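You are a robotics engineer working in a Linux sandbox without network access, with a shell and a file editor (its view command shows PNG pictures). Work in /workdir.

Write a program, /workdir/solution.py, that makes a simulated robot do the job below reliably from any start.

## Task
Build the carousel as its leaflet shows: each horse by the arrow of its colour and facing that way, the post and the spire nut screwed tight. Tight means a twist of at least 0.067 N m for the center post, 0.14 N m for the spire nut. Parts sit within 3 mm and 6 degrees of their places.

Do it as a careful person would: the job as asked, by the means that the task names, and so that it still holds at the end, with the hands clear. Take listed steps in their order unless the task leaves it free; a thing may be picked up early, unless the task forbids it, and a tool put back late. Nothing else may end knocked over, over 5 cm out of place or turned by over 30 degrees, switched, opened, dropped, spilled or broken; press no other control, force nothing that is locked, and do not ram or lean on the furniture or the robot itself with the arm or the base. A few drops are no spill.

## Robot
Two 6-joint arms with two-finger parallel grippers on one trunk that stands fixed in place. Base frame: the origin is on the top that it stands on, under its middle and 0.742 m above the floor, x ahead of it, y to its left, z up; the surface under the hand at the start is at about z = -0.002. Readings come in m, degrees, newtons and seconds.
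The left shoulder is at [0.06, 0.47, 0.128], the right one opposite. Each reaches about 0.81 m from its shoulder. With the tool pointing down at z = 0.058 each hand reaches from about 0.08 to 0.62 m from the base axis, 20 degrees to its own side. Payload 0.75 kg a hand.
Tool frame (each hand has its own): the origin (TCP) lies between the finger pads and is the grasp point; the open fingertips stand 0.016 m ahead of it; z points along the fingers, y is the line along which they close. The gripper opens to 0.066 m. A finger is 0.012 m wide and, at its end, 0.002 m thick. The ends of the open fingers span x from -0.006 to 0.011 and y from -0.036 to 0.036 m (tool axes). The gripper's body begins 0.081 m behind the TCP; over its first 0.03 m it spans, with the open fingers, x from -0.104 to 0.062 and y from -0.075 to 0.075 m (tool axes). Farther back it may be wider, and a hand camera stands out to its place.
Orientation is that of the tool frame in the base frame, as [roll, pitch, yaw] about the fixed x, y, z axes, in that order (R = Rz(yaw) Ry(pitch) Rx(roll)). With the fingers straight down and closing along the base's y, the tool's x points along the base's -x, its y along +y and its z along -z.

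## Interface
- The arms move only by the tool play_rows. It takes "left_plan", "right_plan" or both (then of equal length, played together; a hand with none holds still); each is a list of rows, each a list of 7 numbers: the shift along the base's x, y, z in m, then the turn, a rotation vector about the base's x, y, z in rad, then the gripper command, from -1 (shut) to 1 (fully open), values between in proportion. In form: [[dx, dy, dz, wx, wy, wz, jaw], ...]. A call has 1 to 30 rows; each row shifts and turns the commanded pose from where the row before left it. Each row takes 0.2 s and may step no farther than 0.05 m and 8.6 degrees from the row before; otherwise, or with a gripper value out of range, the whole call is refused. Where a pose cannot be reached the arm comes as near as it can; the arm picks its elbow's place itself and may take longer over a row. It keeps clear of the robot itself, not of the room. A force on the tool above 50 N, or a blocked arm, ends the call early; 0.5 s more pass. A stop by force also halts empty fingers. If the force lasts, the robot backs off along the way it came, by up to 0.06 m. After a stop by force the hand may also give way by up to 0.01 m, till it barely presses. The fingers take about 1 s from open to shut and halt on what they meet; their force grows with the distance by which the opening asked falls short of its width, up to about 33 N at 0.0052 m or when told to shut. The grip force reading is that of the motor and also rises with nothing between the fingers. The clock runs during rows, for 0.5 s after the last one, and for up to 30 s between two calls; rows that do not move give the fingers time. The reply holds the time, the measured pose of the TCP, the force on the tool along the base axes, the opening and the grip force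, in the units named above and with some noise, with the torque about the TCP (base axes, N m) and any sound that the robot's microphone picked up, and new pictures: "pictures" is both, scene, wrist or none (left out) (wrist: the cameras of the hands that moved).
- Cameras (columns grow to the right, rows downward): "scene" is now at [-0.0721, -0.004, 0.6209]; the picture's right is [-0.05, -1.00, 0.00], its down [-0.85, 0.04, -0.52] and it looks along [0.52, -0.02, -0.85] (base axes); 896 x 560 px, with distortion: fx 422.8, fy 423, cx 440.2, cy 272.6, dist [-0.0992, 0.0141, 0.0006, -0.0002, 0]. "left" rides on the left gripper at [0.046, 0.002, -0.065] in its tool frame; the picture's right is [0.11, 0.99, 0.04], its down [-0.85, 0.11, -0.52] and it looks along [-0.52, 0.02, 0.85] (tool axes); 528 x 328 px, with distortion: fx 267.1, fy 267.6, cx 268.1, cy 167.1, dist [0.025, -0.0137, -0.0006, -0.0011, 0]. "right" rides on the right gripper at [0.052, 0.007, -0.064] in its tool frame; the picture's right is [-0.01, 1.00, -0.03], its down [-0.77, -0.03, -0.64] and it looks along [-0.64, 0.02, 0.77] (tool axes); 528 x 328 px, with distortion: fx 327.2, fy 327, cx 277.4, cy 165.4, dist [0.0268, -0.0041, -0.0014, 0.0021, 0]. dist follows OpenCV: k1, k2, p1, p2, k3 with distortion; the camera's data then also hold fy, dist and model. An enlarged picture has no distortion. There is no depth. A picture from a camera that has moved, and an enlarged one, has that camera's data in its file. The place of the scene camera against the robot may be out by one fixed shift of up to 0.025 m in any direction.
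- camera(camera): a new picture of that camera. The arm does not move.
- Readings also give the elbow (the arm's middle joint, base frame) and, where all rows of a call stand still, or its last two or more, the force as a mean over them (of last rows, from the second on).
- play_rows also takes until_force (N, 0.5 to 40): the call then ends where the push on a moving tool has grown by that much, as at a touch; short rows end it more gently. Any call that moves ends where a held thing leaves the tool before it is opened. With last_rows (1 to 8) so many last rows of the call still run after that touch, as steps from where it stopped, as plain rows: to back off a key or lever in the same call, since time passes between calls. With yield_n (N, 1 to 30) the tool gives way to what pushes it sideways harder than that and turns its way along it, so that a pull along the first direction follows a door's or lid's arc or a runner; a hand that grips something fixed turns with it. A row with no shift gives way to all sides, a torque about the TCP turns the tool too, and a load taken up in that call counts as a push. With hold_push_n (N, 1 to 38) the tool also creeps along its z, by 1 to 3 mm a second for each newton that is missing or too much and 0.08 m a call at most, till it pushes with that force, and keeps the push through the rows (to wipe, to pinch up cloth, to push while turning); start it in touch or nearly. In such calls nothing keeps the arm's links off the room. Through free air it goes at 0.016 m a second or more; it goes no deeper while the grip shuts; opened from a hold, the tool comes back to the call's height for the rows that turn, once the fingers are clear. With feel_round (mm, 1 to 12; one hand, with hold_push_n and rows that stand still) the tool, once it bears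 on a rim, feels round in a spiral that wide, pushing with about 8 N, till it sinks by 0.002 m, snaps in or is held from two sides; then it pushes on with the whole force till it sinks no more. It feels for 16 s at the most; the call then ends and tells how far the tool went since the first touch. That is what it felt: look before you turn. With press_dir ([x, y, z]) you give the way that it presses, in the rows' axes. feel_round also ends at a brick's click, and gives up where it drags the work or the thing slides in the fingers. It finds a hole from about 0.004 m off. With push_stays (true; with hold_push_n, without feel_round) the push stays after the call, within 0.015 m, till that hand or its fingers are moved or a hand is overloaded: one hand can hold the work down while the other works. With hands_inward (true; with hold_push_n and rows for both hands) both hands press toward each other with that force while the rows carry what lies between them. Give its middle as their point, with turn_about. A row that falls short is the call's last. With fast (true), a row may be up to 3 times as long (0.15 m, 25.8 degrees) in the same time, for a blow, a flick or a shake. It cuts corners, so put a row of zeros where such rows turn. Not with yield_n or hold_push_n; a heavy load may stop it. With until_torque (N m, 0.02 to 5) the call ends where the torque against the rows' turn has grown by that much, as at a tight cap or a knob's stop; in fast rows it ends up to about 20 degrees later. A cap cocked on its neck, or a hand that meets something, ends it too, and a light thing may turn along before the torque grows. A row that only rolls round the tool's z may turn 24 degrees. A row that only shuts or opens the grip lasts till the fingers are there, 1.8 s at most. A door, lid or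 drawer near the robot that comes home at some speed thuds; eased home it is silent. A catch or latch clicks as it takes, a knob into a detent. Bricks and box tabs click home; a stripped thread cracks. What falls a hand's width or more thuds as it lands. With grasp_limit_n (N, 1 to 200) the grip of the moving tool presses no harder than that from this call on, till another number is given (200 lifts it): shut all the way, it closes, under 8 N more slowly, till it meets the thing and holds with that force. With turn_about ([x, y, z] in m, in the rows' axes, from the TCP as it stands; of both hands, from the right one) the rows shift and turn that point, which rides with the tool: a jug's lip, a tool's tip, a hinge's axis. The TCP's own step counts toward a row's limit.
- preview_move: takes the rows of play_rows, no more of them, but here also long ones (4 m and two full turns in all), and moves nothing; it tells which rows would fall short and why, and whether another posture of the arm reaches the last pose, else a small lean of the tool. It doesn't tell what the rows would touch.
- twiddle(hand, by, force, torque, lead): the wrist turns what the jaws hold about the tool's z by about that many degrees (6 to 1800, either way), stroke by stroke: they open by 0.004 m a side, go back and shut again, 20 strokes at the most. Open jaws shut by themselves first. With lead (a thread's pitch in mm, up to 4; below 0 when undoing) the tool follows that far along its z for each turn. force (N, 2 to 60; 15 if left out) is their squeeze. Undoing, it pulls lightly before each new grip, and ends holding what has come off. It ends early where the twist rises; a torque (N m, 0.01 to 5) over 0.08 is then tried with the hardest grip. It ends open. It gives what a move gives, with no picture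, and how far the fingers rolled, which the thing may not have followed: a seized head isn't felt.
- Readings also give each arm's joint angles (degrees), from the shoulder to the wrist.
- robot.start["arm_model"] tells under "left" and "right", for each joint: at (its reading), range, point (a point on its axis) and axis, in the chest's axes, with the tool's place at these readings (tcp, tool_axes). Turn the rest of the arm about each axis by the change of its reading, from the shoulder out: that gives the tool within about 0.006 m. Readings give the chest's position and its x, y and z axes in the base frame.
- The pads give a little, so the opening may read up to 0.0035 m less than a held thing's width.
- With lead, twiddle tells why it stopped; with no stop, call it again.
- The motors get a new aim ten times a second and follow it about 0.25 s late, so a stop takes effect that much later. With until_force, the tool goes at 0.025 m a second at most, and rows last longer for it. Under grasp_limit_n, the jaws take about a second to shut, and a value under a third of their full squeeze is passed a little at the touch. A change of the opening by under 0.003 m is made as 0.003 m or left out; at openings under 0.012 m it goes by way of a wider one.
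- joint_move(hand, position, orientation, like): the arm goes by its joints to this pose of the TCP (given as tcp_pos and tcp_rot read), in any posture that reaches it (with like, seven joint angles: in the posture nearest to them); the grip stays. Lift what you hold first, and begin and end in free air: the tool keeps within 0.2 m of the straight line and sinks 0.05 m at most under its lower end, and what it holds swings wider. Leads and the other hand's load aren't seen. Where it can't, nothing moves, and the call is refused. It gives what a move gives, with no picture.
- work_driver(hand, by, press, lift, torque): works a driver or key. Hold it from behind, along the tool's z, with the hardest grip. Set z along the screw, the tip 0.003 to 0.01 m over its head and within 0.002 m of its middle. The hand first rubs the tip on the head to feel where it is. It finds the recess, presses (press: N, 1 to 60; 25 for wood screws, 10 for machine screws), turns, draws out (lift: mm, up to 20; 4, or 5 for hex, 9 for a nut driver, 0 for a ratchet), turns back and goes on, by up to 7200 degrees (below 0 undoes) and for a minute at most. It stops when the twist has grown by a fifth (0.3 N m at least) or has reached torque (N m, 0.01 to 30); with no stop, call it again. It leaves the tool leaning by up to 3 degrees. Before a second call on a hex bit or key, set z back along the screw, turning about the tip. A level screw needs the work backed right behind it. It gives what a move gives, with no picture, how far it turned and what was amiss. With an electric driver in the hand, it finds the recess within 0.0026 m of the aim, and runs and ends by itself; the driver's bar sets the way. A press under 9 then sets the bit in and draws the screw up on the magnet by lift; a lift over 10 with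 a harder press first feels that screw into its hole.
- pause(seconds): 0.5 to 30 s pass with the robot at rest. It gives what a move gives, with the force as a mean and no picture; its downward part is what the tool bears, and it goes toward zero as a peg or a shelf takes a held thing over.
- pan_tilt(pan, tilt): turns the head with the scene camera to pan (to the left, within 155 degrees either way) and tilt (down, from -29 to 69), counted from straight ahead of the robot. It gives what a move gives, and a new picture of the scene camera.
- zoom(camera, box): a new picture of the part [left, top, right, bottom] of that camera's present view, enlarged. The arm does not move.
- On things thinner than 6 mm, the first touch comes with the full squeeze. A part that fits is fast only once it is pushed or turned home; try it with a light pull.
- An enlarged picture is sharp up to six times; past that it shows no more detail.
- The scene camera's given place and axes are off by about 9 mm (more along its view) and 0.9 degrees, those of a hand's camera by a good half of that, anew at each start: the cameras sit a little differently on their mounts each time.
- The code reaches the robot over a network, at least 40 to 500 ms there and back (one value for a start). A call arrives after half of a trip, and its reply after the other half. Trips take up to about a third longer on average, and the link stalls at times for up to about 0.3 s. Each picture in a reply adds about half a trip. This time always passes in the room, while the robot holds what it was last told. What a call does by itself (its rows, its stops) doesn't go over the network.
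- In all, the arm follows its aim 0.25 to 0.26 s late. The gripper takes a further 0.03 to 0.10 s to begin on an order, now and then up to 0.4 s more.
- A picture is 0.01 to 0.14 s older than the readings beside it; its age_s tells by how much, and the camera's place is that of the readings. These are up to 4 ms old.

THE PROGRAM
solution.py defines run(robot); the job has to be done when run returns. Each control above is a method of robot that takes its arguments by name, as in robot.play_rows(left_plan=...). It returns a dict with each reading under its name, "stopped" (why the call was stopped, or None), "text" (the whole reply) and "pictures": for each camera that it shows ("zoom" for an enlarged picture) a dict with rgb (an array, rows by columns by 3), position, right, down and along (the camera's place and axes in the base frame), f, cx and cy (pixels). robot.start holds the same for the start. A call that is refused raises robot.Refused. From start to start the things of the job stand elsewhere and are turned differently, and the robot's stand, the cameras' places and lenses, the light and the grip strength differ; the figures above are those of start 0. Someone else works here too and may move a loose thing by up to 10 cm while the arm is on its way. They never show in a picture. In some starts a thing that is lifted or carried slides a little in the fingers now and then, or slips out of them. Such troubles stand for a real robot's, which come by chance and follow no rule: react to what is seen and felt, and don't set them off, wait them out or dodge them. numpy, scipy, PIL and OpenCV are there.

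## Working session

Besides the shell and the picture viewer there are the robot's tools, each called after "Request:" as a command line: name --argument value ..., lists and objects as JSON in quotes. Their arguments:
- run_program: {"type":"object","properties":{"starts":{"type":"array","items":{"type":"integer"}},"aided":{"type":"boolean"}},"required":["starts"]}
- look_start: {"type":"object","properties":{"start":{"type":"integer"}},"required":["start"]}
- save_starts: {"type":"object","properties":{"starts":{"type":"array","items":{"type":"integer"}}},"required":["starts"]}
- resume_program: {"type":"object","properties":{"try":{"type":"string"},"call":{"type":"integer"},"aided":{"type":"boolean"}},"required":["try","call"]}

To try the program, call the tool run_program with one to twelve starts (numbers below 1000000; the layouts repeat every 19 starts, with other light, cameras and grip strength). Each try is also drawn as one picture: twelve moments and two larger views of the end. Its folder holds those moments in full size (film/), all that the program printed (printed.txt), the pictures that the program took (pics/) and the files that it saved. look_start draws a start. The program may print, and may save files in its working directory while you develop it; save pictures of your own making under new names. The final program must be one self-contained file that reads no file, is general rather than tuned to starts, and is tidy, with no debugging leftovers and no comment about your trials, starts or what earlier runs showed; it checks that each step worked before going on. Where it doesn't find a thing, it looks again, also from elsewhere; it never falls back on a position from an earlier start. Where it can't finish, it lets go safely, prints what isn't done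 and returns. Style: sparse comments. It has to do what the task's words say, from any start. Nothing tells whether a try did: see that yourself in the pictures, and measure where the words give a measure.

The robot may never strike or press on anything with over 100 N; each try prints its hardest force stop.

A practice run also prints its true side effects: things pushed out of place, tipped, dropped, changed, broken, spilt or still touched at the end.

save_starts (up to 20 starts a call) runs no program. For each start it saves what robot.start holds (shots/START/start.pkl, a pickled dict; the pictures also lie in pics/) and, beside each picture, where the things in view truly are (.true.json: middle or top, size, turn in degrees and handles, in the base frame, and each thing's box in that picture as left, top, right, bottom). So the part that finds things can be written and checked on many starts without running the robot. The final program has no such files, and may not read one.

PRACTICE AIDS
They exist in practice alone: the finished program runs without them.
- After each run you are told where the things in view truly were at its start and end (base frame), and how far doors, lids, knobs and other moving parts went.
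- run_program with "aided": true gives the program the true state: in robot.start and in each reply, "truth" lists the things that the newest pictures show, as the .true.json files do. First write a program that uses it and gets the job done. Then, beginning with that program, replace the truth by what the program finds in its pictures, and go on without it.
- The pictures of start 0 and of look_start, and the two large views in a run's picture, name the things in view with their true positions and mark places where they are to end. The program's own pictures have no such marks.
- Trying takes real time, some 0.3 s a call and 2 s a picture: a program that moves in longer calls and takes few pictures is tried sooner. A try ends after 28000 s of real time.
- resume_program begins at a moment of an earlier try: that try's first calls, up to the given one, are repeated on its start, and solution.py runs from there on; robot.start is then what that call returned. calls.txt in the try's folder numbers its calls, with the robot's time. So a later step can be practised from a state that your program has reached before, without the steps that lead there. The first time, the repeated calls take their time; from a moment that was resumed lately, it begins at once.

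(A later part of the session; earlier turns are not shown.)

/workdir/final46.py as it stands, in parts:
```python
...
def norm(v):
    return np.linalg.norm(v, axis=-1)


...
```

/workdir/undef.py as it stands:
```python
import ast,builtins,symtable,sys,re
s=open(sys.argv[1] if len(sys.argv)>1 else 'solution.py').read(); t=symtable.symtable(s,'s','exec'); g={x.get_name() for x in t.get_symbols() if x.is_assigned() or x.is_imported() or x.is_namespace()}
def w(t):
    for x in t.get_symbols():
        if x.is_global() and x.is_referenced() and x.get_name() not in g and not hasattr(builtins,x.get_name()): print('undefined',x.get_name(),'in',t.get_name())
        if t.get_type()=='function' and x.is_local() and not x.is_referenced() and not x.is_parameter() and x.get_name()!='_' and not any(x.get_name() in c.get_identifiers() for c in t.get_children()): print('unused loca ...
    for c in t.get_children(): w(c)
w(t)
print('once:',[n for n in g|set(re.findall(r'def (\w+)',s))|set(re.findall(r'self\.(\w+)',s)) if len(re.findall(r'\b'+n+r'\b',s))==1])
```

View /workdir/v/a.png

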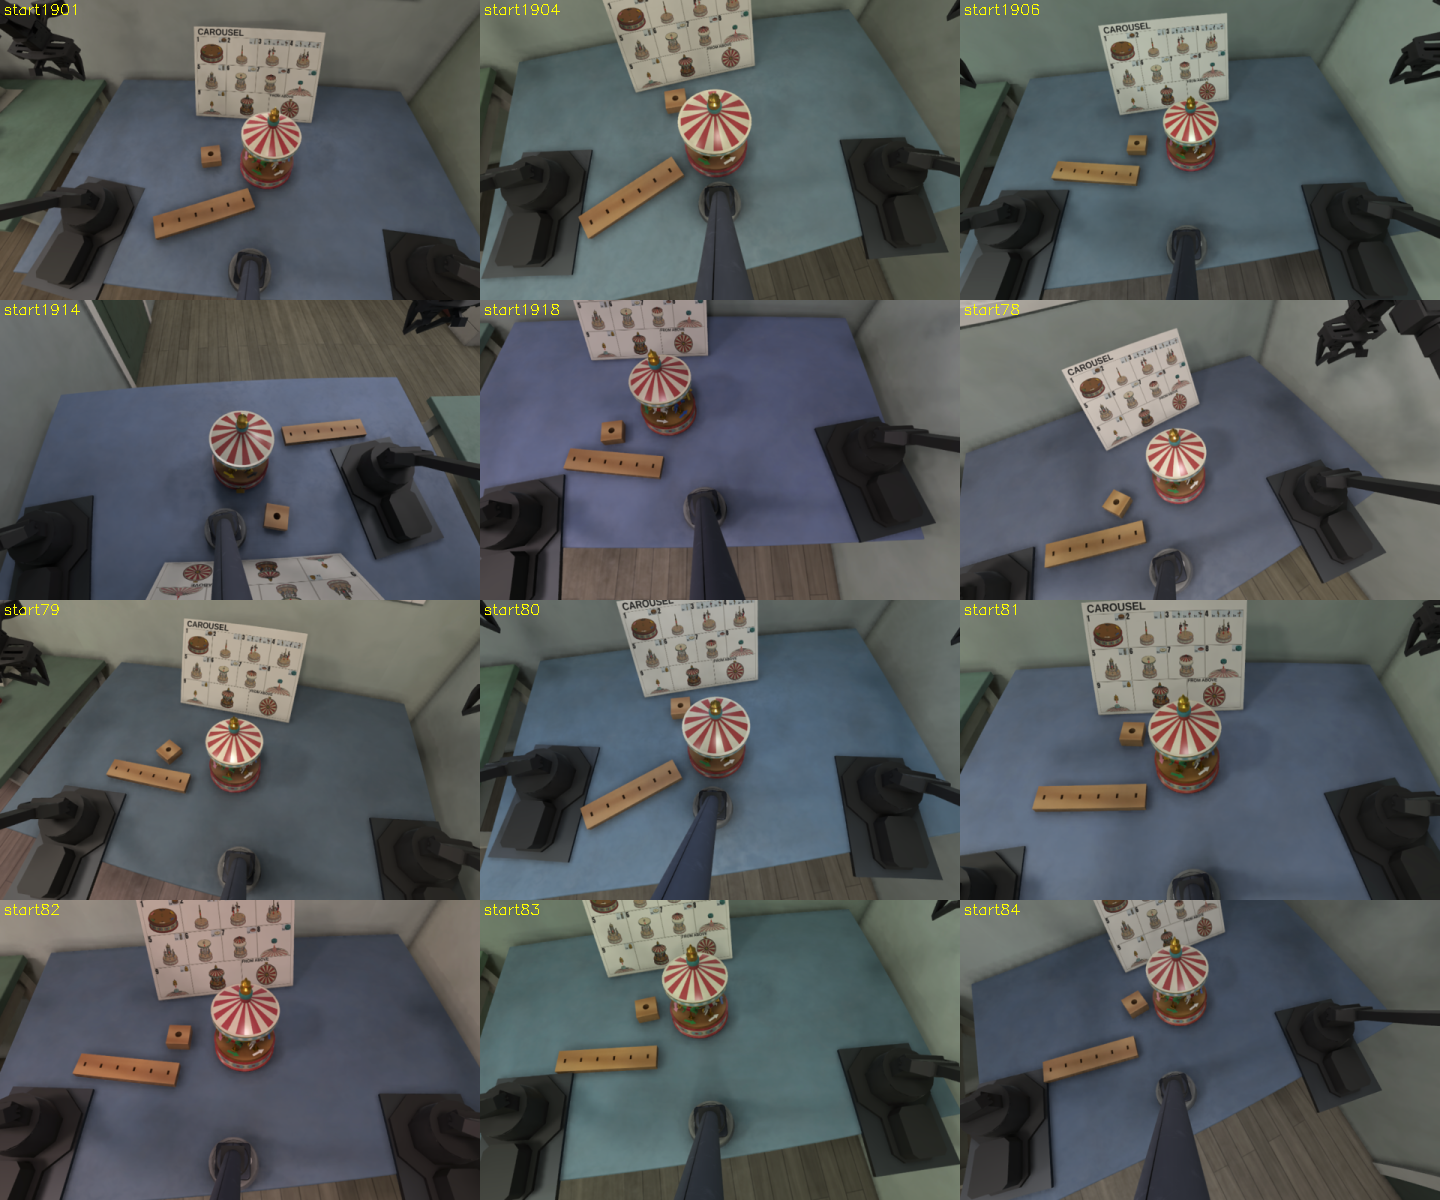

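```bash
cd /workdir; cmp solution.py final46.py && echo final; python3 - <<'EOF'
import cv2,numpy as np
L=[(78,663),(79,649),(80,640),(81,739),(82,766),(83,697),(84,662),(1901,720),(1904,634),(1906,824),(1914,735),(1918,661)]
I=[]
for s,n in L:
    i=cv2.imread(f'runs/047_start{s}/pics/{n}_zoom.png'); h,w=i.shape[:2]; i=i[:,w//2-h//2:w//2+h//2]
    i=cv2.resize(i,(350,350),interpolation=cv2.INTER_AREA); i=np.clip(i*(115/i.mean()),0,255).astype(np.uint8); cv2.putText(i,str(s),(3,14),0,.5,(0,255,255)); I.append(i)
cv2.imwrite('v/a.png',np.vstack([np.hstack(I[k:k+4]) for k in (0,4,8)]))
D={78:(-90,(249,-93),dict(w=(204,-120,87,-60),g=(203,-68,87,-121)),(26,158,179,207,232)),
79:(-74,(289,43),dict(w=(255,6,84,-45),b=(304,-5,84,14),y=(338,32,84,75),k=(323,80,84,136),g=(240,54,84,-105)),(25,152,172,199,223)),
80:(-86,(167,-3),dict(w=(124,-34,93,-57),b=(172,-56,93,3),y=(215,-25,93,64),k=(210,28,93,125),g=(118,19,93,-116)),(30,165,187,215,240)),
81:(-90,(313,-40),dict(w=(269,-68,91,-59),p=(311,11,91,-180),g=(267,-16,91,-119)),(30,162,183,211,235)),
82:(-87,(306,-20),dict(w=(264,-49,87,-57),p=(302,32,87,-177),g=(260,3,87,-117)),(27,157,178,206,230)),
83:(-84,(321,8.5),dict(w=(279,-23,88,-54),b=(327,-43,88,6),y=(369,-11,88,66),k=(362,40,88,126),p=(314,60,88,-174),g=(273,28,88,-114)),(27,159,180,208,232)),
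84:(-93,(279,-78),dict(w=(232,-104,90,-64),p=(280,-25,90,177),g=(233,-50,90,-124)),(27,162,184,213,238)),
1901:(-82,(319.5,-1),dict(w=(278,-36,99,-52),b=(328,-54,99,11),y=(370,-20,99,68),k=(361,33,99,128),p=(310,52,99,-172),g=(269,17,99,-112)),(35,172,194,223,249)),
1904:(-90,(156,3),dict(w=(111,-25,93,-60),b=(157,-50,93,-1),y=(203,-23,93,60),k=(201,31,93,120),g=(109,29,93,-120)),(30,165,187,215,240)),
1906:(-90,(305,-17),dict(w=(261,-44,87,-59),g=(260,7,87,-120)),(27,157,178,206,230)),
1914:(78,(178,-78),dict(y=(139,-45,88,-131),k=(130,-95,88,-72)),(28,157,178,205,229)),
1918:(-140,(306,51),dict(w=(258,66,86,-109),b=(268,17,85,-49),y=(317,1,85,11),g=(296,100,85,-169)),(26,154,175,202,226))}
for s,(yaw,c,H,z) in D.items():
    k=(z[1]-z[0])/131.9; ang=[];pos=[]
    for n,(x,y,h,a) in H.items():
        want=yaw+30+60*'wbykpg'.index(n); ang.append(abs((a-want+180)%360-180)); t=np.radians(want)
        p=np.array(c)+k*(52*np.array([np.sin(t),-np.cos(t)])+1.5*np.array([np.cos(t),np.sin(t)])); pos.append(np.linalg.norm([x-p[0],y-p[1],h-z[0]-61.6*k]))
    print(s,'horses: max %.1f mm, %d deg;'%(max(pos),max(ang)),'canopy, collar, nut over base / size:',((np.array(z[2:])-z[0])/k).round(1))
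EOF
cat syn1.txt syn2.txt; pgrep -fa syn.py
```

```text
final
78 horses: max 1.0 mm, 1 deg; canopy, collar, nut over base / size: [152.9 180.9 205.8]
79 horses: max 0.5 mm, 2 deg; canopy, collar, nut over base / size: [152.7 180.7 205.6]
80 horses: max 0.5 mm, 1 deg; canopy, collar, nut over base / size: [153.4 180.8 205.2]
81 horses: max 1.3 mm, 1 deg; canopy, collar, nut over base / size: [152.9 180.9 204.8]
82 horses: max 1.3 mm, 0 deg; canopy, collar, nut over base / size: [153.2 181.6 206. ]
83 horses: max 1.1 mm, 0 deg; canopy, collar, nut over base / size: [152.9 180.9 204.8]
84 horses: max 0.6 mm, 1 deg; canopy, collar, nut over base / size: [153.4 181.7 206.2]
1901 horses: max 0.8 mm, 3 deg; canopy, collar, nut over base / size: [153.1 181.  206. ]
1904 horses: max 0.7 mm, 1 deg; canopy, collar, nut over base / size: [153.4 180.8 205.2]
1906 horses: max 0.8 mm, 1 deg; canopy, collar, nut over base / size: [153.2 181.6 206. ]
1914 horses: max 0.3 mm, 1 deg; canopy, collar, nut over base / size: [153.4 181.  205.5]
1918 horses: max 1.2 mm, 1 deg; canopy, collar, nut over base / size: [153.5 181.4 206.1]
4 13 17 [0.24 0.05] ok 86s  st1 st2
5 10 5 [ 0.3  -0.06] ok 148s nut:8r st1 st2
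6 9 4 [ 0.19 -0.04] ok 94s  st1 st2
7 1 3 [0.33 0.07] ok 171s nut:7 nut:7 nut:7 st1 st2
26 16 7 [0.23 0.  ] ok 105s nut:9r st2 st2
27 17 9 [ 0.27 -0.11] ok 173s nut:5 nut:5 nut:5 nut:5 st1 st1
28 2 0 [ 0.3  -0.04] ok 107s  st1 st2
```

View /workdir/v/a.png

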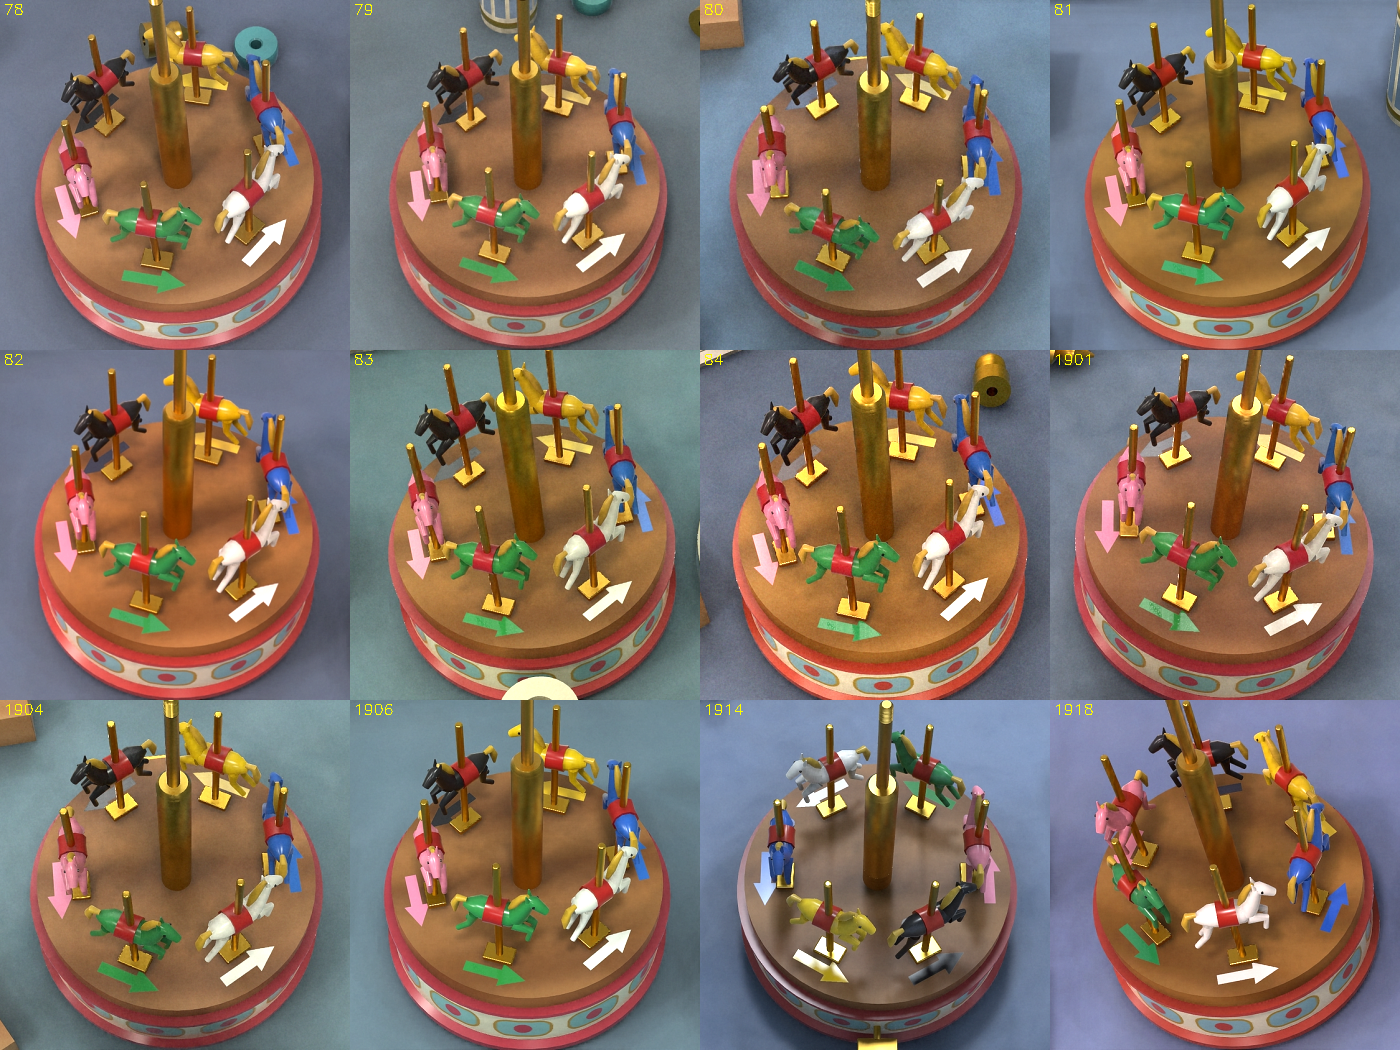

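```bash
cd /workdir; while pgrep -f "python3.* syn.py [0-9]" | grep -qv $$; do sleep 15; [ $(cat syn1.txt syn2.txt | wc -l) -ge 44 ] && break; done; cat syn1.txt syn2.txt
```

```text
Still running in the background as job /tmp/bash_jobs.1000/6fa15acd4427 (pid 11725).
```

```bash
cd /workdir; cat syn1.txt syn2.txt; pgrep -fa "syn.py [0-9]" | cut -c1-150; ls /tmp/bash_jobs.1000/6fa15acd4427
```

```text
4 13 17 [0.24 0.05] ok 86s  st1 st2
5 10 5 [ 0.3  -0.06] ok 148s nut:8r st1 st2
6 9 4 [ 0.19 -0.04] ok 94s  st1 st2
7 1 3 [0.33 0.07] ok 171s nut:7 nut:7 nut:7 st1 st2
8 13 4 [ 0.16 -0.03] ok 102s  st1 st2
9 18 3 [0.32 0.07] ok 114s nut:9r st1 st2
10 5 9 [ 0.33 -0.07] ok 113s nut:9r st1 st2
11 13 0 [ 0.27 -0.04] ok 88s  st1 st2
12 18 17 [0.3  0.06] ok 106s nut:9r st1 st2
13 16 3 [0.25 0.04] ok 113s nut:9r st1 st2
14 2 15 [ 0.25 -0.13] ok 121s  st1 st1
15 17 12 [ 0.26 -0.12] ok 150s nut:10r st1 st1
16 10 8 [ 0.28 -0.1 ] ok 127s nut:8r st1 st1
17 2 9 [ 0.31 -0.09] ok 87s  st1 st2
18 16 5 [ 0.24 -0.06] ok 143s nut:6 nut:6 nut:6 st1 st1
19 6 17 [0.29 0.04] ok 222s  st1 st2
20 16 3 [0.25 0.04] ok 125s nut:9r st1 st2
21 5 13 [ 0.27 -0.1 ] ok 166s nut:8r st1 st1
22 17 2 [ 0.21 -0.11] ok 113s  st1 st1
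23 8 11 [ 0.29 -0.08] ok 216s  st1 st2
26 16 7 [0.23 0.  ] ok 105s nut:9r st2 st2
27 17 9 [ 0.27 -0.11] ok 173s nut:5 nut:5 nut:5 nut:5 st1 st1
28 2 0 [ 0.3  -0.04] ok 107s  st1 st2
29 17 0 [ 0.26 -0.04] ok 169s  st1 st2
30 4 13 [ 0.22 -0.09] ok 91s  st1 st1
31 10 17 [0.29 0.04] ok 113s nut:8r st1 st2
32 16 9 [ 0.26 -0.11] ok 113s nut:8r st1 st1
33 16 6 [ 0.25 -0.04] ok 107s nut:9r st1 st2
34 0 11 [ 0.29 -0.05] ok 79s  st1 st2
35 1 4 [0.22 0.  ] ok 153s  st1 st2
36 8 5 [ 0.31 -0.04] ok 81s  st1 st2
37 4 2 [ 0.22 -0.07] ok 85s  st1 st1
38 6 10 [ 0.27 -0.02] ok 144s  st1 st2
39 18 7 [0.3  0.03] ok 86s nut:9r st1 st2
40 10 12 [ 0.3  -0.15] ok 88s nut:8r st1 st1
41 4 15 [ 0.23 -0.1 ] ok 114s  st1 st1
42 3 17 [0.26 0.04] ok 107s  st1 st2
43 9 11 [ 0.27 -0.12] ok 169s  st1 st1
44 10 9 [ 0.32 -0.09] ok 185s nut:8r st1 st2
45 17 8 [ 0.23 -0.11] ok 126s  st1 st1
46 9 17 [0.27 0.03] ok 107s  st1 st2
pid
stderr
stdout
waiter
```

```bash
cd /workdir && echo "ok: $(cat syn1.txt syn2.txt | grep -c ' ok ') of $(cat syn1.txt syn2.txt | wc -l)"; cmp solution.py runs/047_start1918/solution.py && cmp solution.py runs/046_start77/solution.py && echo "solution.py is the tried file"; grep -n -E "trace|checkpoint|truth|pickle|open\(|imwrite|sleep" solution.py; python3 undef.py | grep -v "unused local"; grep -H "Trying\|Giving\|Not done" runs/04[67]_*/printed.txt; head -14 solution.py; tail -11 solution.py
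```

```text
ok: 44 of 44
solution.py is the tried file
once: []
runs/046_start91/printed.txt:Trying again: the collar isn't where it was.
runs/047_start1901/printed.txt:Trying again: the disc jams.
runs/047_start1901/printed.txt:Trying again: the canopy isn't where it was.
runs/047_start1901/printed.txt:Trying again: no hand can bring the nut to its place.
runs/047_start78/printed.txt:Trying again: the disc isn't where it was.
runs/047_start83/printed.txt:Trying again: the canopy isn't where it was.
"""Builds the toy carousel: post, horses, drum, disc, canopy, collar and spire nut.

The arms are first calibrated on the marks of the platform. Things are found by their colours and measured by fitting
their edges to the pictures. Each part is set in under the eyes of the head and both hands, and checked in its place.
"""
import itertools

import cv2
import numpy as np
from scipy import ndimage
from scipy.linalg import block_diag
from scipy.optimize import differential_evolution, linear_sum_assignment
from scipy.sparse.csgraph import dijkstra
from scipy.spatial.transform import Rotation


def run(robot):
    job = Job(robot)
    for step in (job.build, lambda: job.retry(job.clear_hands)):
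        try:
            step()
        except job.troubles as trouble:
            print(f"Giving up: {trouble}.")
    undone = ", ".join(part.name for part in job.undone())
    print(f"Not done: {undone}." if undone else "The carousel is built.")
```

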